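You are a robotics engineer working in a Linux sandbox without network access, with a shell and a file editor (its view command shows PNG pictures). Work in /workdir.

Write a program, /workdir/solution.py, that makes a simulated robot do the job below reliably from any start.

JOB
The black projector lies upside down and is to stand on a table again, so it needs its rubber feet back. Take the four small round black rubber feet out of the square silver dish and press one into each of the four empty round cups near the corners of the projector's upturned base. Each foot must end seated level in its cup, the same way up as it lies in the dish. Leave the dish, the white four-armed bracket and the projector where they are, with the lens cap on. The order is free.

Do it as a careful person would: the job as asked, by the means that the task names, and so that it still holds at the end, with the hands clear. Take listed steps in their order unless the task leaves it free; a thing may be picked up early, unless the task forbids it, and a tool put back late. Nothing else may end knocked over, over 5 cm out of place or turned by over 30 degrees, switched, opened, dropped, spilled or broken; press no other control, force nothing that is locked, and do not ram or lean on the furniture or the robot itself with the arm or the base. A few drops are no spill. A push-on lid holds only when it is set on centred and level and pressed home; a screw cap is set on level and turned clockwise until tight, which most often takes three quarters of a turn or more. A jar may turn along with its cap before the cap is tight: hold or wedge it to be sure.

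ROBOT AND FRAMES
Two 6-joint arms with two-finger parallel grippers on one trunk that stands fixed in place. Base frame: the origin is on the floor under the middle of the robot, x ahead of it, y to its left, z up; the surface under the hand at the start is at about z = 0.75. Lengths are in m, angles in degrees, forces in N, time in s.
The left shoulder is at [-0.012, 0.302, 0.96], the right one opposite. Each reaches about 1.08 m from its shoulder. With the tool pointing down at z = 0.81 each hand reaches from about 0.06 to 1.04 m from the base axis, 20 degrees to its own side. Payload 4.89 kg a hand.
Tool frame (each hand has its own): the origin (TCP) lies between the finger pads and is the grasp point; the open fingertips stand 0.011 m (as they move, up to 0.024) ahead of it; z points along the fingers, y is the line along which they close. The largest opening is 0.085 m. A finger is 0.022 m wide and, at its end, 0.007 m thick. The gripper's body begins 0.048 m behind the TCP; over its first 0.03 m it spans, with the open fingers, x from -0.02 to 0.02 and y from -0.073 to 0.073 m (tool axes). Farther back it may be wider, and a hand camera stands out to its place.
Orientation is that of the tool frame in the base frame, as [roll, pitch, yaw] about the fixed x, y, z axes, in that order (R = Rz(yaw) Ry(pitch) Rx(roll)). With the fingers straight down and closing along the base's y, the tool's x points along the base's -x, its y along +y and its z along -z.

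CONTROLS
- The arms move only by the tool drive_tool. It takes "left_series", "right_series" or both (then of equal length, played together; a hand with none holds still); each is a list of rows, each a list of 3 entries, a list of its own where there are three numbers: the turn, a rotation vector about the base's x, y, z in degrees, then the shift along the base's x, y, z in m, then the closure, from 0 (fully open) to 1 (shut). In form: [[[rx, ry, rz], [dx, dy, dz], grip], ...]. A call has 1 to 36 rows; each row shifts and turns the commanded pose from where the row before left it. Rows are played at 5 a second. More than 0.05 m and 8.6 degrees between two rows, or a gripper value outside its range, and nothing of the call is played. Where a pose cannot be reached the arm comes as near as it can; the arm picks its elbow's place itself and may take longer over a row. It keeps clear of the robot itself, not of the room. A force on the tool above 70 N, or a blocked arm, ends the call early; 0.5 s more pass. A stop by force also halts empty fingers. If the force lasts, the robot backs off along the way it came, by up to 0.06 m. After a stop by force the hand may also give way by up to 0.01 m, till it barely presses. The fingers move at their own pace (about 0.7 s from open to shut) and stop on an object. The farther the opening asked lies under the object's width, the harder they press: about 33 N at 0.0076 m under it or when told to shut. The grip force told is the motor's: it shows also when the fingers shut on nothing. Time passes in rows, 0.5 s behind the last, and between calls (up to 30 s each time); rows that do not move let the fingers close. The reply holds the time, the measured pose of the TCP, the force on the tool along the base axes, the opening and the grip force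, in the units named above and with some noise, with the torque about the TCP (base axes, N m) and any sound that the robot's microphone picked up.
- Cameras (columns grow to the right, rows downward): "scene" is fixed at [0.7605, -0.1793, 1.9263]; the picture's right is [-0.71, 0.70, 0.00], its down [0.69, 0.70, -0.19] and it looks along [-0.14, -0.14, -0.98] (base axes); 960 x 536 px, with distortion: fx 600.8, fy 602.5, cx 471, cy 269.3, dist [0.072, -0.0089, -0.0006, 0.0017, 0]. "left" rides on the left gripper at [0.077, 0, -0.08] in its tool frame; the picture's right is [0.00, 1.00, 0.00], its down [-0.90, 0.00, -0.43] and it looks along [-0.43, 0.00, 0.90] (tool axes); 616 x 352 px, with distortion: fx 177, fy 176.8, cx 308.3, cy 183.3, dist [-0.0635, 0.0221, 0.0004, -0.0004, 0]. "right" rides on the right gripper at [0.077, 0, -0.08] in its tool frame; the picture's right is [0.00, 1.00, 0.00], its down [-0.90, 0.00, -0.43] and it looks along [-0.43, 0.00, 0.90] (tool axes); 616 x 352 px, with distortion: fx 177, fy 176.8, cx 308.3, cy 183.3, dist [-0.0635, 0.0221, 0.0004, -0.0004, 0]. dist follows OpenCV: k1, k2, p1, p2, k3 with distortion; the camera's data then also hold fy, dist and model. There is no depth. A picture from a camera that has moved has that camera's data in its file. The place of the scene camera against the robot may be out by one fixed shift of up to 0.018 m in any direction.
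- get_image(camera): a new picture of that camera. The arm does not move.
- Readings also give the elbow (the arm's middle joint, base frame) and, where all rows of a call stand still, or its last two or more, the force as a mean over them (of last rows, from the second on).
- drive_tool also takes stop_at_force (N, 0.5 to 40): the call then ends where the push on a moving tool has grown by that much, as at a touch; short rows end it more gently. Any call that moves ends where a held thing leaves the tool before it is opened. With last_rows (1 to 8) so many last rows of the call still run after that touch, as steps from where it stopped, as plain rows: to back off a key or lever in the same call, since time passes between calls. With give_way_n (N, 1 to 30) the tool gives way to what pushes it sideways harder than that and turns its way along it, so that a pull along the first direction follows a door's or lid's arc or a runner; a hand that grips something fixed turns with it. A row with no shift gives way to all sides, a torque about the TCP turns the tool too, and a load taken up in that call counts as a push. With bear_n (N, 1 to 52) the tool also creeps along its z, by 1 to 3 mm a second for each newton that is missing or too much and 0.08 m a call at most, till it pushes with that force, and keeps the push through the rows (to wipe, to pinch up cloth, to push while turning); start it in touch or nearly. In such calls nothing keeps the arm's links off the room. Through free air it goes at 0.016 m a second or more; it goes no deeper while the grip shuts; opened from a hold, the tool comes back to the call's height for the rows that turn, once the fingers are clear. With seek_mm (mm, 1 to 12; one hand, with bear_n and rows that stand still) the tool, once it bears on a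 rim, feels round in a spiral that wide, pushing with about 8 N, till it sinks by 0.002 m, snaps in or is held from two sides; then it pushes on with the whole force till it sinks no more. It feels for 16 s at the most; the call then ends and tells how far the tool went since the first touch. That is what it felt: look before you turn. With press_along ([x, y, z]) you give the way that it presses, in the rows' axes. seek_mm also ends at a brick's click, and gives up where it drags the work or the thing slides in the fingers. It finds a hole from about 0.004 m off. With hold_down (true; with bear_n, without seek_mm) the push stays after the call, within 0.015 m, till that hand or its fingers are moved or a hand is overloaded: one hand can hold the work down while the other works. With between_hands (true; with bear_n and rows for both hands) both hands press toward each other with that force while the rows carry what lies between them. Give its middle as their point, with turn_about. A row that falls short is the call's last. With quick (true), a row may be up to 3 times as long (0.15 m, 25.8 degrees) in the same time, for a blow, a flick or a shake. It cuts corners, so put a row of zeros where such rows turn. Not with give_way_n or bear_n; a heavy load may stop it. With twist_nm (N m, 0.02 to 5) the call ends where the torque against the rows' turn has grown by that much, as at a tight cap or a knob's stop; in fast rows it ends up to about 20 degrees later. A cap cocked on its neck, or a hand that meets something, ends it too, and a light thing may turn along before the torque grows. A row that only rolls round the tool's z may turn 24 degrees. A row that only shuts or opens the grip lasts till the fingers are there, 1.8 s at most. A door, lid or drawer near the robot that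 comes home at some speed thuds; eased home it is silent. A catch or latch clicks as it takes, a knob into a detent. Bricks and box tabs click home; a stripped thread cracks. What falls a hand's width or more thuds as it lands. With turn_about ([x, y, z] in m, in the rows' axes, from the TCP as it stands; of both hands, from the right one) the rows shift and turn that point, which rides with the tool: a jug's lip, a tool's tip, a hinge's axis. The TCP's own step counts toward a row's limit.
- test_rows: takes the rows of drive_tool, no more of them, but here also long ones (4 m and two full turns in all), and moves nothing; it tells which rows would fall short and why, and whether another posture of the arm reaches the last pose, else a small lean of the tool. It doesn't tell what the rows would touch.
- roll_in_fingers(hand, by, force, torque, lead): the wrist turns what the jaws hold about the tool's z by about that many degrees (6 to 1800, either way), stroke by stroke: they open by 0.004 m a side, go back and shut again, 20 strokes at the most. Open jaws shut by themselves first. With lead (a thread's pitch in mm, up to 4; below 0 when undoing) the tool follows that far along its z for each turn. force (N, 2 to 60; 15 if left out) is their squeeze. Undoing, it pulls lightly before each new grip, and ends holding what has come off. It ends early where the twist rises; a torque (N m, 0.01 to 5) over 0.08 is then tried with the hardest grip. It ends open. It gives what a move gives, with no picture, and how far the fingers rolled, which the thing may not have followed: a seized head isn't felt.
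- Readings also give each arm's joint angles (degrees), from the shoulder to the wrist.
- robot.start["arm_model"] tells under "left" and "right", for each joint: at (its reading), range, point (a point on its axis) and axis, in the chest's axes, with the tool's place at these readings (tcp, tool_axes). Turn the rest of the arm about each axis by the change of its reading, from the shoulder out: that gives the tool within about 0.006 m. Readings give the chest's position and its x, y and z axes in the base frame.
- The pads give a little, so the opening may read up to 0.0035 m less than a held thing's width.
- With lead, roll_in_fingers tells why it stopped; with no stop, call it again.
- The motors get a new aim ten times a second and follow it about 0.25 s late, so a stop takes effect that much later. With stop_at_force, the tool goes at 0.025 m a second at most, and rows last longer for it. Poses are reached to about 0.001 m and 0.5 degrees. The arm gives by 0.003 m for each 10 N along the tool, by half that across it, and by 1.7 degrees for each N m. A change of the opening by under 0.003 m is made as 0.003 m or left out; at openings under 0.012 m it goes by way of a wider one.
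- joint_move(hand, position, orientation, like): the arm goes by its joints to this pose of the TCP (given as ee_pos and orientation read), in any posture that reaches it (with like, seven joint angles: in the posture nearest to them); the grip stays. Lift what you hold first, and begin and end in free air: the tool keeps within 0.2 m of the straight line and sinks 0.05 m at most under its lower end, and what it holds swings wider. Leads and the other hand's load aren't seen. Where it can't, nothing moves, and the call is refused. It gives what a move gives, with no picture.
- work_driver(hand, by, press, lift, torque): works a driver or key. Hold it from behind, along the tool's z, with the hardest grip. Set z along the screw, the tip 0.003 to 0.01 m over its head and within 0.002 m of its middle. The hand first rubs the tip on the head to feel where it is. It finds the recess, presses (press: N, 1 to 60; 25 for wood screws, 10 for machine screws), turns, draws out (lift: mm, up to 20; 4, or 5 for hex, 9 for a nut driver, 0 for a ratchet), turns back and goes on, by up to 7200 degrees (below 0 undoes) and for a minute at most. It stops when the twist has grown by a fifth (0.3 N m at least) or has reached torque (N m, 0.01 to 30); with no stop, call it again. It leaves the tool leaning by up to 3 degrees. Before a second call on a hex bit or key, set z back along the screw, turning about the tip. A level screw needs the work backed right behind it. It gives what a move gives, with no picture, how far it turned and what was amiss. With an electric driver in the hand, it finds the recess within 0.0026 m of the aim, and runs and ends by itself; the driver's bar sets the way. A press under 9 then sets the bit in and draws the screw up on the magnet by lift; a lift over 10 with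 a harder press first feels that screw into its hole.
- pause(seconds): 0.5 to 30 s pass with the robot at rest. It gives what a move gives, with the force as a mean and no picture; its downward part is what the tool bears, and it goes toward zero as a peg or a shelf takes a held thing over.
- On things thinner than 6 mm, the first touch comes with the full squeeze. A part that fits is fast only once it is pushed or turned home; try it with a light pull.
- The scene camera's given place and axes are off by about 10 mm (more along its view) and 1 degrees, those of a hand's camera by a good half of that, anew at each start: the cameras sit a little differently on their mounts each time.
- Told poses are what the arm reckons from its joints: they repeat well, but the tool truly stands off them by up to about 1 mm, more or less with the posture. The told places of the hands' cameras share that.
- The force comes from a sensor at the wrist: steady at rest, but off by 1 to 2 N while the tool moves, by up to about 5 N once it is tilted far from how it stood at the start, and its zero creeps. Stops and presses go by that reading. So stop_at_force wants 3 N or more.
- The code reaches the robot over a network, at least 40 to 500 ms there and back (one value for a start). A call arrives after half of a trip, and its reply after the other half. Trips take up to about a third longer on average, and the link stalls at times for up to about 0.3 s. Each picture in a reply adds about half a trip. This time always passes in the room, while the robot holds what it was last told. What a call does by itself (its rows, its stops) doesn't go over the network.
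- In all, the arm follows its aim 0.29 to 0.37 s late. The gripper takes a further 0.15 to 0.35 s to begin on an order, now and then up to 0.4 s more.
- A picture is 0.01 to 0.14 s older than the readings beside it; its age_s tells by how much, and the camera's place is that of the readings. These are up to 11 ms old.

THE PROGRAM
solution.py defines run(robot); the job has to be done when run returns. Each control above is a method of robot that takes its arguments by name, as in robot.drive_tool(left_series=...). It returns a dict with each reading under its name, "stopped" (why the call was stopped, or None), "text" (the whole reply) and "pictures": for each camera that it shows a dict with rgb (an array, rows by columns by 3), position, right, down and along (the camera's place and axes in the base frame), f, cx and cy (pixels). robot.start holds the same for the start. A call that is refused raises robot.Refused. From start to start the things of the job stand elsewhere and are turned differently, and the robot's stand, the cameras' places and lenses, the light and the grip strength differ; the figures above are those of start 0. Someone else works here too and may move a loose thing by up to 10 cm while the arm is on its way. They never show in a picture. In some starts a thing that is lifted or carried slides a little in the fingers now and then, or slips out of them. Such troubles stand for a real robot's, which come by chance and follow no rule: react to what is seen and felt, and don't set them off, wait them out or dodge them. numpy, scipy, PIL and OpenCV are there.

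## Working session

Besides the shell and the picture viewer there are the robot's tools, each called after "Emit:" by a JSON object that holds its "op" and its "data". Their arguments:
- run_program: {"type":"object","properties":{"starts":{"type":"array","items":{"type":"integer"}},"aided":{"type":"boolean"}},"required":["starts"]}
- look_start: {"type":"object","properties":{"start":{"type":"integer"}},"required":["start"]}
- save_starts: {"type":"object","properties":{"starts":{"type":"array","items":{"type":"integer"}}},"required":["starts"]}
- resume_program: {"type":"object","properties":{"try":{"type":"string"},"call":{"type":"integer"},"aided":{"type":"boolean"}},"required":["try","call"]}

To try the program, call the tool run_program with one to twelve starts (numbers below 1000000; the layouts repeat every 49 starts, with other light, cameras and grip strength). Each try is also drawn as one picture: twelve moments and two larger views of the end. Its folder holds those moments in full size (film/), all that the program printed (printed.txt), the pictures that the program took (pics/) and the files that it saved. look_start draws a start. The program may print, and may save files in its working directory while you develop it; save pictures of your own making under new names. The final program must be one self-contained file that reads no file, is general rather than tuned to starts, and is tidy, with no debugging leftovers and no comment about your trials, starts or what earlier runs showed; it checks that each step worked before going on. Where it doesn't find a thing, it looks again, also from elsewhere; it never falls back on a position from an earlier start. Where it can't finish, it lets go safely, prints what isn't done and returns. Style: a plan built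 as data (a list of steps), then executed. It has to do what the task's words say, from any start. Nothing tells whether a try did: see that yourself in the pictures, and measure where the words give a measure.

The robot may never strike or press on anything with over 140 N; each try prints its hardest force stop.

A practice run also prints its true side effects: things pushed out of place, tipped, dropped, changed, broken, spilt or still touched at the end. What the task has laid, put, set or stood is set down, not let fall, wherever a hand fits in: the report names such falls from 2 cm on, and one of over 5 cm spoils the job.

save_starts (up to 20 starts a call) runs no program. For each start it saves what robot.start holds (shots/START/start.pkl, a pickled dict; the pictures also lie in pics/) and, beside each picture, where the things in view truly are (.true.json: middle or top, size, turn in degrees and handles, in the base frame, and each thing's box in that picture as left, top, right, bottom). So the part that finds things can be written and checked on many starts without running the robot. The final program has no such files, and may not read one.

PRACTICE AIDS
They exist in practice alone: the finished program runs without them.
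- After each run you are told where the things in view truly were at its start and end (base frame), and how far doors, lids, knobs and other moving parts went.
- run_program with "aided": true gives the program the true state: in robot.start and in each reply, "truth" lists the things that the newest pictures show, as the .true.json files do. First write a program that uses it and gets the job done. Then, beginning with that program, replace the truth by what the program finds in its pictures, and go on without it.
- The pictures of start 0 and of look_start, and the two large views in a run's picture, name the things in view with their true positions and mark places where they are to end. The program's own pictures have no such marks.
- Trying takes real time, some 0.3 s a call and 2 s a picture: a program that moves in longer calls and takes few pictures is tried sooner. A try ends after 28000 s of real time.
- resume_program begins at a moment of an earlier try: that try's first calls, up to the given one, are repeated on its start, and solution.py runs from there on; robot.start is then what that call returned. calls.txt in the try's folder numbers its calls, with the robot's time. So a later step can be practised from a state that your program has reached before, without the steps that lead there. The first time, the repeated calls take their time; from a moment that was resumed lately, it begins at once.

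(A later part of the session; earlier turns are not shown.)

View /tmp/a.png

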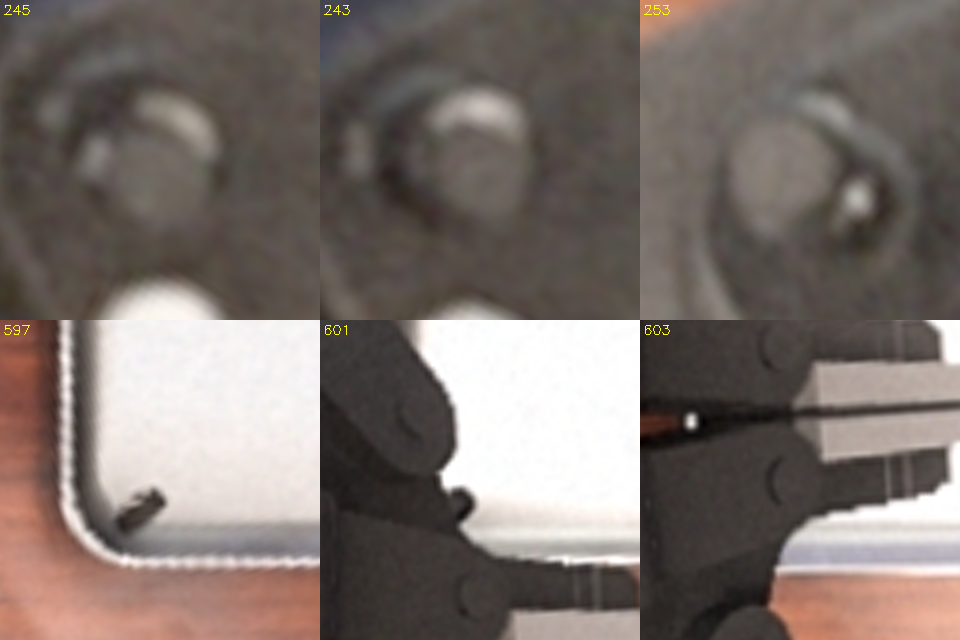

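```bash
cd /workdir; wc -l dev/p*.py; cat dev/p1_see.py
```

```text
   426 dev/p1_see.py
   233 dev/p1_v2.py
   382 dev/p1_v4.py
   397 dev/p1_v5.py
   398 dev/p1_v6.py
   402 dev/p1_v7.py
   236 dev/p2_arm.py
   171 dev/p2_v2.py
   223 dev/p2_v3.py
   222 dev/p2_v4.py
   230 dev/p2_v5.py
   234 dev/p2_v6.py
   793 dev/p3_job.py
   300 dev/p3_v1.py
   354 dev/p3_v2.py
   585 dev/p3_v3.py
   670 dev/p3_v4.py
   712 dev/p3_v5.py
   718 dev/p3_v6.py
   777 dev/p3_v7.py
  8463 total
"""Puts the four rubber feet from the silver dish into the cups of the upturned projector.

A foot is pinched with the lower corners of the fingertips while the tool leans, so that the hand
camera looks straight down on it and the far cups are within reach. Lengths are in m, angles in degrees.
"""
import collections
import itertools

import cv2
import numpy as np
from scipy.linalg import null_space
from scipy.ndimage import gaussian_filter1d
from scipy.optimize import least_squares
from scipy.spatial.transform import Rotation

UP = np.array([0.0, 0.0, 1.0])

# Heights in the base frame.
TABLE = 0.75
DISH_FLOOR = 0.7538
DISH_RIM = 0.762
HOUSING = 0.847
BASE = 0.8586
CUP_FLOOR = 0.865
CUP_RIM = 0.868
PROJECTOR_TOP = 0.87

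# Sizes of the things.
FOOT_RADIUS = 0.005
FOOT_HEIGHT = 0.005
BRASS_RADIUS = 0.00345
CUP_RADIUS = 0.0062
DISH_HALF = 0.045
DISH_WALL = (0.037, 0.044)  # where it begins and ends to rise, from the middle

# The projector's base in its own axes: the cups, and the white stickers with their areas.
CUPS = {"lens side rear": (0.1145, 0.096), "lens side front": (0.1145, -0.0628),
        "vent side rear": (-0.1145, 0.096), "vent side front": (-0.1145, -0.0628)}
STICKERS = np.array([[0.002, 0.0521], [0.0039, 0.0851], [0.0908, 0.1035], [-0.0084, -0.0709]])
STICKER_AREAS = np.array([5.6e-4, 1.3e-4, 1.3e-4, 2.4e-4])
# Its parts as rectangles, each a middle and half sizes: its outline, its flat base, and what stands above that.
OUTLINE = (((0.0, 0.0), (0.152, 0.139)), ((0.082, -0.11), (0.046, 0.053)))
FLAT_BASE = (((0.0, 0.017), (0.1255, 0.096)), ((0.0125, 0.12), (0.045, 0.012)))
HUMPS = (((0.082, -0.1), (0.024, 0.047)), ((0.082, -0.128), (0.04, 0.035)), ((0.016, -0.096), (0.01, 0.01)))
PRINT = (((-0.001, 0.024), (0.032, 0.02)),)
WHITE_PATCHES = tuple(zip(STICKERS, ((0.022, 0.004), (0.004, 0.004), (0.004, 0.004), (0.008, 0.005))))
# The levels on which a foot may come to rest. The housing slopes down toward the front.
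FLOORS = np.array([TABLE, DISH_FLOOR, HOUSING - 0.003, HOUSING, BASE])
# The ways in which the axis of a foot on its edge may point.
EDGE_AXES = np.array([[np.cos(turn), np.sin(turn), 0.0] for turn in np.radians(range(0, 180, 15))])

# Colour weights under which the inside of a disc is higher than what is round it.
DARK = (-1 / 3, -1 / 3, -1 / 3)
BRASS = (0.8, 0.6, -0.4)


class Trouble(Exception):
    """A step did not work."""


def about_z(angle):
    return Rotation.from_euler("z", angle, degrees=True).as_matrix()


def at_height(point, z):
    return np.array([point[0], point[1], z])


def apart(a, b):
    return float(np.hypot(a[0] - b[0], a[1] - b[1]))


def outside(local, boxes):
    """How far points lie outside some rectangles."""
    return np.min([np.linalg.norm(np.maximum(np.abs(local - middle) - half, 0), axis=-1) for middle, half in boxes], 0)


def to_nearest(local, spots):
    return np.min([np.linalg.norm(local - spot, axis=-1) for spot in spots], 0)


def projector_height(local):
    """The height of the upturned projector at points within its outline."""
    housing = HOUSING + 0.085 * np.minimum(local[..., 1] + 0.09, 0)
    is_high = (to_nearest(local, CUPS.values()) < 0.009) | (outside(local, HUMPS) == 0)
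    return np.where(is_high, PROJECTOR_TOP, np.maximum(BASE - 1.2 * outside(local, FLAT_BASE), housing))


def floor_under(height):
    return FLOORS[np.maximum(np.searchsorted(FLOORS, height + 0.0015) - 1, 0)]


class Place:
    """Where a thing lies on the table and how it is turned."""

    def __init__(self, xy, yaw):
        self.xy, self.yaw = np.array(xy[:2], float), float(yaw)
        self.axes = about_z(yaw)[:2, :2]

    def point(self, local, z):
        return at_height(self.xy + self.axes @ local, z)

    def local(self, points):
        return (np.asarray(points)[..., :2] - self.xy) @ self.axes


def beside(projector, points):
    return outside(projector.local(points), OUTLINE)


# ---------------------------------------------------------------- seeing

class View:
    """A picture with its camera. A hand camera has a mount, which corrects its place and axes."""

    def __init__(self, picture, mount=None):
        self.picture, self.on_hand = picture, mount is not None
        self.rgb = picture["rgb"].astype(np.float32)
        self.mounted(mount if self.on_hand else np.zeros(6))

    def mounted(self, mount):
        axes = np.column_stack([self.picture[key] for key in ("right", "down", "along")])
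        self.position = np.array(self.picture["position"]) + axes @ mount[:3]
        self.axes = axes @ Rotation.from_rotvec(mount[3:]).as_matrix()
        return self

    def project(self, points):
        camera = self.picture
        seen = (np.asarray(points, float) - self.position) @ self.axes
        x, y = np.moveaxis(seen[..., :2] / np.maximum(seen[..., 2:], 1e-3), -1, 0)
        k1, k2, p1, p2, k3 = camera["dist"]
        r2 = np.minimum(x * x + y * y, 5.0)
        gain = 1 + r2 * (k1 + r2 * (k2 + r2 * k3))
        column = camera["f"] * (x * gain + 2 * p1 * x * y + p2 * (r2 + 2 * x * x)) + camera["cx"]
        row = camera["fy"] * (y * gain + p1 * (r2 + 2 * y * y) + 2 * p2 * x * y) + camera["cy"]
        return np.stack([column, row], -1)

    def shows(self, points):
        """Which points are within the picture and not behind the hand."""
        pixels = self.project(points)
        x, y = np.moveaxis((pixels - [self.picture["cx"], self.picture["cy"]]) / self.picture["f"], -1, 0)
        behind_hand = self.on_hand & (y > 0.07 + 0.65 * np.maximum(np.abs(x) - 0.2, 0))
        return np.all((pixels > 0) & (pixels < self.rgb.shape[1::-1]), -1) & ~behind_hand

    def sample(self, points):
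        pixels = self.project(points).astype(np.float32)
        return cv2.remap(self.rgb, pixels[..., 0], pixels[..., 1], cv2.INTER_CUBIC)

    def brightness(self, centre):
        """Of the middle of a foot."""
        spots = centre + np.array(list(itertools.product((-0.0015, 0, 0.0015), (-0.0015, 0, 0.0015), [0])))
        return float(np.median(self.sample([spots]).mean(2)))

    def from_above(self, centre, half, cell):
        """A map of the level plane through centre: the points of its cells and their colours."""
        steps = np.arange(-round(half / cell), round(half / cell) + 1) * cell
< truncated lines 227-250 >
...p.arange(len(rays)), 30.0 if fixed else 0.01
    centre, size = np.array(centre, float), radius
    for reach in (span, span, 0.0012, 0.0012):
        along = size + np.arange(-reach, reach + 1e-9, 1e-4)
        profiles = view.sample(centre + rays[:, None] * along[:, None]) @ np.float32(weights)
        fall = -gaussian_filter1d(profiles, 3, axis=1, order=1, mode="nearest")
        peak = np.argmax(fall[:, 1:-1], 1) + 1
        before, top, after = (fall[each, peak + k] for k in (-1, 0, 1))
        between = 0.5 * (before - after) / np.minimum(before - 2 * top + after, -1e-9)
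        edge = along[peak] + 1e-4 * np.clip(between, -1, 1)
        weight = strength = np.clip(top / max(np.percentile(top, 60), 1e-6), 0, 1) ** 2
        for _ in range(8):
            fit = np.linalg.solve(model.T @ (model * weight[:, None]) + np.diag([1e-6, 1e-6, prior]),
                                  model.T @ (weight * edge) + [0, 0, prior * radius])
            miss = edge - model @ fit
            weight = strength / (1 + (miss / 0.0003) ** 2)
        centre[:2] += fit[:2]
        size = fit[2]
    return centre, size, np.mean((np.abs(miss) < 0.0004) & (strength > 0.15))


def white_spots(view, centre, half, cell):
    """Middles and areas of the white spots on dark ground at the height of the projector's base."""
    points, colours = view.from_above(at_height(centre, BASE), half, cell)
    white = cv2.GaussianBlur(np.clip(colours, 0, 255).min(2), (0, 0), 0.001 / cell)
    ground = cv2.morphologyEx(white, cv2.MORPH_OPEN, np.ones((int(0.026 / cell) | 1,) * 2, np.uint8))
    rise = white - ground
    mask = (rise > 35) & (white > 1.5 * ground) & (rise > 0.5 * cv2.dilate(rise, disc(0.02 / cell)))
    mask = cv2.morphologyEx(mask.astype(np.uint8), cv2.MORPH_OPEN, disc(0.004 / cell))
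    _, _, stats, middles = cv2.connectedComponentsWithStats(mask, connectivity=4)
    areas = stats[1:, cv2.CC_STAT_AREA] * cell ** 2
    spots = points[0, 0] + np.column_stack([middles[1:, ::-1] * cell, 0 * areas])
    keep = (areas > 0.5 * STICKER_AREAS.min()) & (areas < 2 * STICKER_AREAS.max()) & view.shows(spots)
    return spots[keep, :2], areas[keep]


def fit_place(local, seen):
    a, b = local - local.mean(0), seen - seen.mean(0)
    yaw = np.degrees(np.arctan2(np.sum(a[:, 0] * b[:, 1] - a[:, 1] * b[:, 0]), np.sum(a * b)))
    return Place(seen.mean(0) - about_z(yaw)[:2, :2] @ local.mean(0), yaw)


def looks_like_base(view, place, stickers):
    """Whether the stickers have plain dark ground round them, and none that should show is missing."""
    ground = np.array([place.point(local, BASE) for local in itertools.product(
        (-0.1, -0.08, -0.06, -0.04, 0.04, 0.06, 0.08, 0.1), (-0.035, -0.01, 0.015, 0.04, 0.07))])
    ground = ground[view.shows(ground)]
    if len(ground) < 20:
        return False
    dark, light = (view.sample([points]).max(2) for points in (ground, [place.point(p, BASE) for p in STICKERS]))
    shown = view.shows([place.point(p, BASE) for p in STICKERS])
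    return np.percentile(dark, 80) < 0.7 * np.median(light[0, stickers]) and light[0, shown].min() > 1.2 * np.median(dark)


def see_projector(view, centre, half):
    """The projector's place from at least three of its stickers, or None."""
    spots, areas = white_spots(view, centre, half + 0.14, 0.001 if half < 0.2 else 0.0015)
    alike = np.abs(np.log(areas / STICKER_AREAS[:, None])) < 0.65
    best, best_score = None, 0.0
    for i, j in itertools.combinations(range(len(STICKERS)), 2):
        length = apart(STICKERS[i], STICKERS[j])
        for a, b in itertools.product(np.flatnonzero(alike[i]), np.flatnonzero(alike[j])):
            if abs(apart(spots[a], spots[b]) - length) > 0.003 + 0.08 * length:
                continue
            place = fit_place(STICKERS[[i, j]], spots[[a, b]])
            gaps = np.linalg.norm(place.local(spots) - STICKERS[:, None], axis=2) + ~alike
            found = gaps.min(1) < 0.009
            if found.sum() < 3:
                continue
            seen = spots[gaps.argmin(1)[found]]
            place = fit_place(STICKERS[found], seen)
            miss = np.linalg.norm(place.local(seen) - STICKERS[found], axis=1).max()
            score = found.sum() - miss / 0.01
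            if miss < 0.002 * found.sum() and score > best_score and looks_like_base(view, place, found):
                best, best_score = place, score
    return best


def see_dish(view, centre, half, cell=0.002):
    """The place of the bright square that is most like the dish, or None."""
    points, colours = view.from_above(at_height(centre, DISH_FLOOR + 0.003), half + 0.07, cell)
    white = lightness(colours).min(2)
    white = cv2.morphologyEx(white, cv2.MORPH_CLOSE, disc(0.016 / cell))
    steps = np.arange(-round(0.08 / cell), round(0.08 / cell) + 1) * cell
    offsets = np.stack(np.meshgrid(steps, steps, indexing="ij"), -1)
    within = np.abs(points - points.mean((0, 1))).max(2) <= half
    best, best_score = None, 0.28
    for yaw in range(0, 90, 6):
        inner, outer = [], []
        for turn in (0, 90, 180, 270):
            x, y = np.moveaxis(Place((0, 0), yaw + turn).local(offsets), -1, 0)
            for means, patch in ((inner, (np.minimum(x, y) > 0.018) & (np.maximum(x, y) < 0.042)),
                                 (outer, (np.abs(x - 0.053) < 0.006) & (np.abs(y) < 0.04))):
                means.append(cv2.filter2D(white, -1, np.float32(patch / patch.sum())))
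        score = (np.min(inner, 0) + np.mean(inner, 0) - np.max(outer, 0) - np.mean(outer, 0)) / 2
        peak = np.unravel_index(np.argmax(np.where(within, score, -np.inf)), score.shape)
        if score[peak] > best_score:
            best, best_score = Place(points[peak], yaw), float(score[peak])
    dbg('  dish score', round(best_score, 2), tdish(best))  #dbg
    return best


def has_moved(dish, before, after):
    """Whether the dish's rim differs between two views from one pose."""
    (points, old), (_, new) = (view.from_above(dish.point((0, 0), DISH_RIM), 0.075, 0.001) for view in (before, after))
    rim = (np.abs(np.abs(dish.local(points)).max(2) - DISH_HALF) < 0.008) & before.shows(points)
    change = (lightness(new).min(2) - lightness(old).min(2))[rim]
    dbg('moved', rim.any() and np.mean(np.abs(change - np.median(change)) > 0.25).round(2))  #dbg
    return rim.any() and np.mean(np.abs(change - np.median(change)) > 0.25) > 0.14


def see_feet(view, dish):
    """Centres of the feet that lie dark side up in the dish."""
    cell = 0.0005
    points, colours = view.from_above(dish.point((0, 0), DISH_FLOOR + FOOT_HEIGHT / 2), 0.075, cell)
    light = lightness(colours.mean(2))
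    depth = cv2.GaussianBlur(cv2.morphologyEx(light, cv2.MORPH_BLACKHAT, disc(0.016 / cell)), (0, 0), 0.002 / cell)
    feet = []
    for guess in points[peaks(depth, 0.0045 / cell, 0.3) & (np.abs(dish.local(points)).max(2) < DISH_HALF + 0.003)]:
        centre, radius, share = fit_circle(view, guess, FOOT_RADIUS, DARK)
        if share > 0.7 and abs(radius / FOOT_RADIUS - 1) < 0.22 and all(apart(centre, f) > 0.007 for f in feet):
            feet.append(centre)
    return feet


def foot_likeness(view, centre, half, cell):
    """The points of a level plane, how well a foot's outline fits round each, and how much it is a dark blank amid print."""
    def mean(values, weights):
        return cv2.filter2D(values, -1, weights / weights.sum())
    points, colours = view.from_above(centre, half + 0.008, cell)
    light = cv2.GaussianBlur(lightness(colours), (0, 0), 0.0005 / cell)
    along, across = np.gradient(light, cell / 0.001, axis=(0, 1))
    steep = (along ** 2 + across ** 2).mean(2)
    way = ((along + 1j * across) ** 2).mean(2) / (steep + 0.015 ** 2)
    steps = np.arange(-round(0.0075 / cell), round(0.0075 / cell) + 1) * cell
    offsets = steps[:, None] + 1j * steps
    inner, ring, outer = (np.exp(-0.5 * ((np.abs(offsets) - radius) / 0.0006) ** 2)
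                          for radius in (0.002, FOOT_RADIUS, 0.0063))
    rays = ring / ring.sum() * np.exp(2j * np.angle(offsets))
    outline = cv2.filter2D(way.real, -1, rays.real) + cv2.filter2D(way.imag, -1, rays.imag)
    outline *= (mean(steep, inner) < mean(steep, ring)) & view.shows(points)
    busy = np.min([mean(steep, outer * ((offsets * 1j ** (k / 2)).real > 0)) for k in range(8)], 0)
    blank = np.sqrt(np.abs(busy) / (mean(steep, 1.0 * (np.abs(offsets) < 0.004)) + 0.01 ** 2)) / 5
    blank = np.tanh(blank) * (mean(light.mean(2), inner) < mean(light.mean(2), outer)) * view.shows(points)
    rim = round(0.008 / cell)
    return [values[rim:-rim, rim:-rim] for values in (points, outline, blank)]


def see_flat_feet(views, centre, half, relief, projector, cell=0.0005):
    """Discs of a foot's size on which two views agree: the score and the centre of each."""
    ground = relief(views[0].from_above(centre, half, cell)[0])
    levels = floor_under(ground)
    for floor in np.unique(levels):
        scores = []
        for view in views:
            points, outline, blank = foot_likeness(view, at_height(centre, floor + 0.004), half, cell)
            scores.append(np.where(outside(projector.local(points), PRINT) > 0, outline, np.maximum(outline - 0.1, blank)))
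        score = (np.sum(scores, 0) + np.min(scores, 0)) / 3 * ((levels == floor) & (np.abs(ground - floor) < 0.006))
        best = peaks(score, 0.004 / cell, 0.3)
        for value, point, z in zip(score[best], points[best], ground[best]):
            yield value, at_height(point, z + FOOT_HEIGHT / 2), None


def silhouette(view, floor, axis):
    """The near face and the side of a foot on its edge, as they show in a millimetre map of the ground."""
    centre = floor + FOOT_RADIUS * UP
    axis = axis if axis @ (view.position - centre) > 0 else -axis
    turns = np.radians(range(0, 360, 15))
    rim = FOOT_RADIUS * np.column_stack([np.cos(turns), np.sin(turns)]) @ null_space([axis]).T
    rays = centre + np.vstack([rim + axis * FOOT_HEIGHT / 2, rim - axis * FOOT_HEIGHT / 2]) - view.position
    outline = (view.position - floor + rays * (floor[2] - view.position[2]) / rays[:, 2:])[:, 1::-1]
    face, whole = (cv2.fillConvexPoly(np.zeros((165, 165)), cv2.convexHull(np.int32(corners / 0.0002 + 82.5)), 1)
                   for corners in (outline[:len(rim)], outline))
    return [cv2.GaussianBlur(part, (0, 0), 4)[2::5, 2::5] for part in (face, whole - face)]


def ground_map(view, floor, half, relief):
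    """A millimetre map of level ground: its points, its tints (which shadows change little), and where it shows."""
    points, colours = view.from_above(floor, half, 0.001)
    rays = (view.position - points) / (view.position - points)[..., 2:]
    ground = view.shows(points) & (np.abs(relief(points) - floor[2]) < 0.002)
    for up in (0.005, 0.01, 0.05, 0.09):
        ground &= relief(points + rays * up) < floor[2] + up + 0.001
    light = lightness(colours.astype(float))
    return points, light - 0.7 * light.mean(2, keepdims=True), ground.astype(float)


def fit_foot_on_edge(views, floor, relief):
    """The score, place and axis of the foot on its edge that best explains the tints near a point of plain ground."""
    scores = []
    for view in views:
        points, tints, ground = ground_map(view, floor, 0.022, relief)
        patches = np.lib.stride_tricks.sliding_window_view(np.dstack([tints, ground]), (33, 33), (0, 1))
        for axis in EDGE_AXES if ground[16:-16, 16:-16].mean() > 0.5 else ():
            face, side = silhouette(view, floor, axis)
            window = cv2.dilate(face + side, disc(7)) > 0.5
            seen, shown = np.split(patches[..., window], [3], axis=2)
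            model = np.array([face[window], side[window]])
            seen, model = ((values - (values * shown).sum(-1, keepdims=True) / (shown.sum(-1, keepdims=True) + 1e-6))
                           * shown for values in (seen, model))
            overlap = model @ seen.swapaxes(2, 3)
            explained = overlap * np.linalg.solve(model @ model.swapaxes(2, 3) + 0.1 * np.eye(2), overlap)
            scores.append(explained.sum((2, 3)) / (np.square(seen).sum((2, 3)) + 0.002 * window.sum())
                          * np.minimum(1, shown.mean((2, 3)) / 0.8) ** 2)
    if not scores:
        return 0.0, floor, EDGE_AXES[0]
    score = np.reshape(scores, (-1, len(EDGE_AXES), 13, 13)).mean(0)
    axis, row, column = np.unravel_index(score.argmax(), score.shape)
    return score.max(), points[16 + row, 16 + column] + FOOT_HEIGHT / 2 * UP, EDGE_AXES[axis]


def see_feet_on_edge(views, centre, half, relief, floors):
    """What may be feet that stand on their edge on one of these floors."""
    for z, view in itertools.product(floors, views):
        points, tints, ground = ground_map(view, at_height(centre, z), half + 0.008, relief)
        spot, round_it = (cv2.GaussianBlur(tints * ground[..., None], (0, 0), blur)
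                          / (cv2.GaussianBlur(ground, (0, 0), blur)[..., None] + 1e-6) for blur in (2.5, 8))
        mark = np.linalg.norm(spot - round_it, axis=2) * cv2.erode(ground, disc(4))
        best = peaks(mark, 8, 0.03)
        for point in points[best][np.argsort(-mark[best])][:5]:
            yield fit_foot_on_edge(views, point, relief)


def in_sight(view, points, relief):
    """Which points just over the ground show in a view, with that ground right behind them."""
    rays = (view.position - points) / (view.position - points)[..., 2:]
    clear = [relief(points + rays * up) < points[..., 2] + up + 0.001 for up in (0.004, 0.008, 0.05, 0.09)]
    return view.shows(points) & np.all(clear, 0) & (relief(points - rays * 0.006) > points[..., 2] - 0.005)


def see_changes(pairs, centre, half, cell, relief):
    """Small spots of the ground that differ within pairs of views from one pose: strength and place, plainest first."""
    points = pairs[0][0].from_above(centre, half, cell)[0]
    points[..., 2] = relief(points) + FOOT_HEIGHT / 2
    total, count = np.zeros((2, *points.shape[:2]))
    for pair in pairs:
        shown = in_sight(pair[1], points, relief) & (TABLE < points[..., 2]) & (points[..., 2] < PROJECTOR_TOP)
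        old, new = (cv2.GaussianBlur(lightness(view.sample(points)).mean(2), (0, 0), 0.0013 / cell) for view in pair)
        if shown.any():
            new = np.interp(new, *(np.percentile(light[shown], range(0, 101, 5)) for light in (new, old)))
        high, low = cv2.dilate(old, disc(3)), cv2.erode(old, disc(3))
        change = cv2.morphologyEx(np.abs(new - np.clip(new, low, high)), cv2.MORPH_TOPHAT, disc(0.02 / cell))
        change /= 0.02 + 0.15 * cv2.dilate(high - low, disc(0.005 / cell))
        total, count = total + shown * cv2.dilate(np.sqrt(change), disc(0.004 / cell)), count + shown
    strength = cv2.GaussianBlur(total / np.sqrt(np.maximum(count, 1)), (0, 0), 0.002 / cell)
    best = peaks(strength, 0.012 / cell, 1.0)
    return sorted(zip(strength[best], points[best]), key=lambda spot: -spot[0])
```

```bash
cd /workdir; cat dev/p2_arm.py
```

```text
# ---------------------------------------------------------------- moving

CORNER = np.array([-0.011, 0.0, 0.0239])  # the fingertips' lower edge, in the tool frame
LEAN = 40.0
CLEAR_HEIGHT = 0.895
OPEN, AJAR, PINCH, SHUT = 0.78, 0.82, 0.93, 1.0
TOUCH_FORCE = 3.5

# Balls that cover the hand and its camera: x, y, z in the tool frame, and radius.
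HAND = np.array([[0, side * y, z, radius] for side in (-1, 1) for y, z, radius in (
    (0.010, 0.012, 0.014), (0.02, -0.01, 0.016), (0.04, -0.025, 0.02), (0.053, -0.055, 0.022), (0.05, -0.075, 0.024))]
    + [[0, 0, z, 0.045] for z in (-0.09, -0.14, -0.19)] + [[0.077, 0, -0.09, 0.035], [0.045, 0, -0.12, 0.03]])
# The ends and the backs of the open fingers and the underside of the hand, in the tool frame from the fingertips' edge.
UNDERSIDE = np.array([[max(along, 0), side * y, min(along, 0)] for along in np.arange(-0.028, 0.022, 0.004)
                      for side in (-1, 1) for y in (0.006, 0.011, 0.016)]
                     + list(itertools.product([-0.026], (-0.025, 0, 0.025), (-0.08, -0.095, -0.11))))


def attitude(heading, tilt):
    """Tool axes for fingers that point down and, by tilt, toward heading; the camera is on top."""
    ahead, tilt = about_z(heading)[:, 0], np.radians(tilt)
    z = np.sin(tilt) * ahead - np.cos(tilt) * UP
    x = np.cos(tilt) * ahead + np.sin(tilt) * UP
    return np.column_stack([x, np.cross(z, x), z])


class Arm:
    """One arm. Its pose is the place of the fingertips' lower edge, a heading and a tilt.

    Swing is the heading counted from the line out of the arm's base, toward the robot's middle.
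    """

    def __init__(self, robot, side):
        self.robot, self.side = robot, side
        self.sign = 1 if side == "right" else -1
        self.base = np.add(robot.start["chest position"], robot.start["arm_model"][side]["point"][0])
        self.reply, self.grip, self.parked = robot.start, OPEN, False
        self.load = None  # where a held foot is: ahead, aside and above the fingertips' edge
        self.way_back = None  # the pose from which a failed move began
        self.mount, self.calibrated = np.zeros(6), False
        self.pale = 255.0  # brighter than this, a foot shows its white side
        self.take_measured_pose()

    @property
    def pose(self):
        return self.point, self.heading, self.tilt

    def reading(self, name):
        return np.array(self.reply[f"{self.side}_{name}"])

    def measured_axes(self):
        return Rotation.from_euler("xyz", self.reading("orientation"), degrees=True).as_matrix()

    def measured(self):
        return self.reading("ee_pos") + self.measured_axes() @ CORNER

    def take_measured_pose(self):
        self.point, self.axes = self.measured(), self.measured_axes()
        self.heading = np.degrees(np.arctan2(self.axes[1, 1], self.axes[0, 1])) + 90
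        self.tilt = np.degrees(np.arctan2(self.axes[:, 2] @ about_z(self.heading)[:, 0], -self.axes[2, 2]))

    def bearing(self, point):
        return np.degrees(np.arctan2(point[1] - self.base[1], point[0] - self.base[0]))

    def heading_at(self, point, swing):
        return self.bearing(point) + self.sign * swing

    def swing_at(self, point, heading):
        return (self.sign * (heading - self.bearing(point)) + 30) % 360 - 30

    def posture(self, point, heading, tilt):
        """Elbow, wrist and roll angles at a pose, and the centres of the three wrist joints."""
        axes = attitude(heading, tilt)
        along = axes[:, 2]
        outer = point - axes @ CORNER - 0.242 * along - self.base
        turn = np.arctan2(outer[1], outer[0]) - self.sign * np.arcsin(min(1, 0.134 / np.hypot(*outer[:2])))
        across = np.array([-np.sin(turn), np.cos(turn), 0.0])
        link = np.cross(along, across)
        link /= np.linalg.norm(link)
        middle = outer - 0.1 * link
        inner = middle - self.sign * 0.134 * across
        elbow = np.arccos(np.clip((inner @ inner - 0.425 ** 2 - 0.392 ** 2) / (2 * 0.425 * 0.392), -1, 1))
        wrist = np.arccos(self.sign * along @ across)
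        roll = self.sign * np.arctan2(np.cross(-link, axes[:, 0]) @ along, -link @ axes[:, 0])
        return np.degrees([elbow, wrist, roll]), self.base + np.array([outer, middle, inner])

    def strain(self, point, heading, tilt):
        """Near 0 for an easy pose, over 1 for one at the end of the arm's reach or with its wrist on the table."""
        (elbow, wrist, roll), joints = self.posture(point, heading, tilt)
        return max(((90 - elbow) / 75) ** 3, ((elbow - 90) / 62) ** 3, ((wrist - 90) / 70) ** 4,
                   2.0 * (not -150 < roll < 171 or joints[:, 2].min() < TABLE + 0.08))

    def clearance(self, point, heading, tilt, projector):
        """How far the hand and the wrist stay from the projector."""
        axes = attitude(heading, tilt)
        centres = np.vstack([point + (HAND[:, :3] - CORNER) @ axes.T, self.posture(point, heading, tilt)[1]])
        radii = np.append(HAND[:, 3], [0.06] * 3)
        above = np.maximum(centres[:, 2] - PROJECTOR_TOP, 0)
        return float(np.min(np.hypot(beside(projector, centres), above) - radii))

    def line(self, start, end, pace):
        """The poses between two poses, at most a row apart."""
        points, _, tilts = zip(start, end)
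        swings = [self.swing_at(point, heading) for point, heading, _ in (start, end)]
        turn = abs(swings[1] - swings[0]) + abs(self.bearing(points[1]) - self.bearing(points[0]))
        count = int(np.ceil(max(1, np.linalg.norm(points[1] - points[0]) / pace - 1e-6,
                                np.hypot(turn, tilts[1] - tilts[0]) / min(6.0, 300 * pace))))
        for part in np.arange(1, count + 1) / count:
            point, swing, tilt = (first + part * (last - first) for first, last in (points, swings, tilts))
            yield point, self.heading_at(point, swing), tilt

    def path(self, start, end, pace):
        """The way between two poses. The hand rights itself for a turn in which leaning would overstretch the arm."""
        routes = [(start, end)]
        if abs(self.swing_at(*start[:2]) - self.swing_at(*end[:2])) > 25:
            routes += [(start, (*start[:2], lean), (*end[:2], lean), end) for lean in (LEAN, LEAN / 2, 0.0)]
        paths = [[pose for leg in zip(route, route[1:]) for pose in self.line(*leg, pace)] for route in routes]
        return min(paths, key=lambda poses: max(0.9, *(self.strain(*pose) for pose in poses)))

    def move(self, point=None, heading=None, tilt=None, grip=None, **options):
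        """Goes straight to a pose. What is left out stays as it is."""
        self.grip = self.grip if grip is None else grip
        if self.grip < PINCH:
            self.load = None
        return self.follow([[old if new is None else new for old, new in zip(self.pose, (point, heading, tilt))]], **options)

    def follow(self, stops, pace=0.04, rest=1, feel=False, yields=False):
        """Goes through poses without a halt. With feel it stops at a touch and tells whether there was one."""
        if self.strain(*stops[-1]) > 1.6 and not feel:
            raise Trouble(f"the {self.side} arm does not reach that far")
        start, poses = self.point, []
        self.way_back, self.parked = self.pose, False
        for first, last in zip([self.pose, *stops], stops):
            poses += self.path(first, last, pace)
        poses += poses[-1:] * rest
        for first in range(0, len(poses), 36):
            rows = []
            for there, self.heading, self.tilt in poses[first:first + 36]:
                axes = attitude(self.heading, self.tilt)
                rows.append([Rotation.from_matrix(axes @ self.axes.T).as_rotvec(degrees=True).round(6).tolist(),
                             (there - self.point - (axes - self.axes) @ CORNER).round(8).tolist(), self.grip])
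                self.point, self.axes = there, axes
            if self.play(rows, feel, yields):
                way = (self.point - start) / np.linalg.norm(self.point - start)
                self.point = start + way * ((self.measured() - start) @ way)
                break
        else:
            feel = False
        self.way_back = None
        return feel

    def play(self, rows, feel, yields):
        """Plays rows and checks that they went well. Tells whether they ended at a touch."""
        try:
            self.reply = self.robot.drive_tool(**{f"{self.side}_series": rows},
                                               **({"stop_at_force": TOUCH_FORCE} if feel else {}))
            fault = self.reply["stopped"]
        except self.robot.Refused as refusal:
            fault = str(refusal)
        if self.load is not None and not self.holds_foot():
            self.load, self.way_back, fault = None, None, "the foot slipped out of the fingers"
        elif feel and fault and "asked" in fault:
            return True
        elif not (fault or yields) and np.linalg.norm(self.measured() - self.point) > 0.008:
            fault = "it fell short of its aim"
        if fault:
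            dbg('STOP', self.reply['stopped'], mm(self.measured() - self.point), self.reading('width'))  #dbg
            self.take_measured_pose()
            raise Trouble(f"{self.side} arm: {fault}")
        return False

    def shift(self, ahead=0.0, aside=0.0, up=0.0, **options):
        return self.move(self.point + about_z(self.heading) @ [ahead, aside, up], **options)

    def eased(self, point, heading, tilt):
        """A pose with its tilt lessened as far as the arm's reach calls for."""
        return min(((point, heading, lean) for lean in np.linspace(tilt, 0, 9)), key=lambda pose: max(1.0, self.strain(*pose)))

    def rise(self, height=CLEAR_HEIGHT, rest=0, **options):
        if self.point[2] < height - 0.001:
            pose = at_height(self.point, height), self.heading, self.tilt
            self.move(*(self.eased(*pose) if self.load is None else pose), rest=rest, **options)

    def travel(self, point, heading, tilt):
        """Goes to a pose by way of a height that clears everything on the table."""
        self.rise()
        if point[2] < CLEAR_HEIGHT:
            self.move(*self.eased(at_height(point, CLEAR_HEIGHT), heading, tilt), rest=0)
        self.move(point, heading, tilt, pace=0.02 if point[2] < CLEAR_HEIGHT else 0.04)

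    def settle(self, goal, within=(0.00045, 0.00045, 0.0003)):
        """Comes down on a point again and again until the hand really stands there."""
        aim = np.array(goal, float)
        for gain in (1.0, 0.6, 0.6, *[0.4] * 7):
            self.move(aim + 0.003 * UP, rest=0)
            self.move(aim)
            miss = goal - self.measured()
            if np.all(np.abs(miss) < within):
                return
            aim = aim + gain * miss
        dbg('  unsettled', mm(miss))  #dbg

    def touch(self, depth):
        """Feels its way down. Gives the point of the touch."""
        if not self.shift(up=-depth, pace=0.001, rest=0, feel=True):
            raise Trouble("nothing was under the fingers")
        return self.measured()

    def bear_down(self, force):
        """From a touch, pushes straight down with a force and comes up again."""
        top, idle = self.point, self.reading("ft_force")[2] - TOUCH_FORCE / 2
        felt = 0.0
        while felt < force - 3 and top[2] - self.point[2] < 0.04:
            self.shift(up=-np.clip((force - felt) / 2800, 0.0015, 0.01), pace=0.003, rest=2, yields=True)
            felt = self.reading("ft_force")[2] - idle
        dbg('  pressed', round(felt, 1), self.reading('ft_force'))  #dbg
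        self.move(top + 0.004 * UP, pace=0.01)

    def release(self, grip=OPEN):
        self.move(grip=grip, rest=2)
        self.shift(up=0.014, pace=0.005, rest=0)

    def look(self):
        return View(self.robot.get_image(camera=self.side)["pictures"][self.side], self.mount)

    def holds_foot(self):
        return 0.0075 < self.reading("width") < 0.012

    def park(self):
        if not self.parked:
            rest = np.array([0.42, -0.6 * self.sign, 1.12])
            self.rise(1.0)
            self.move(rest, self.heading_at(rest, 150), 0.0)
            self.parked = True
```

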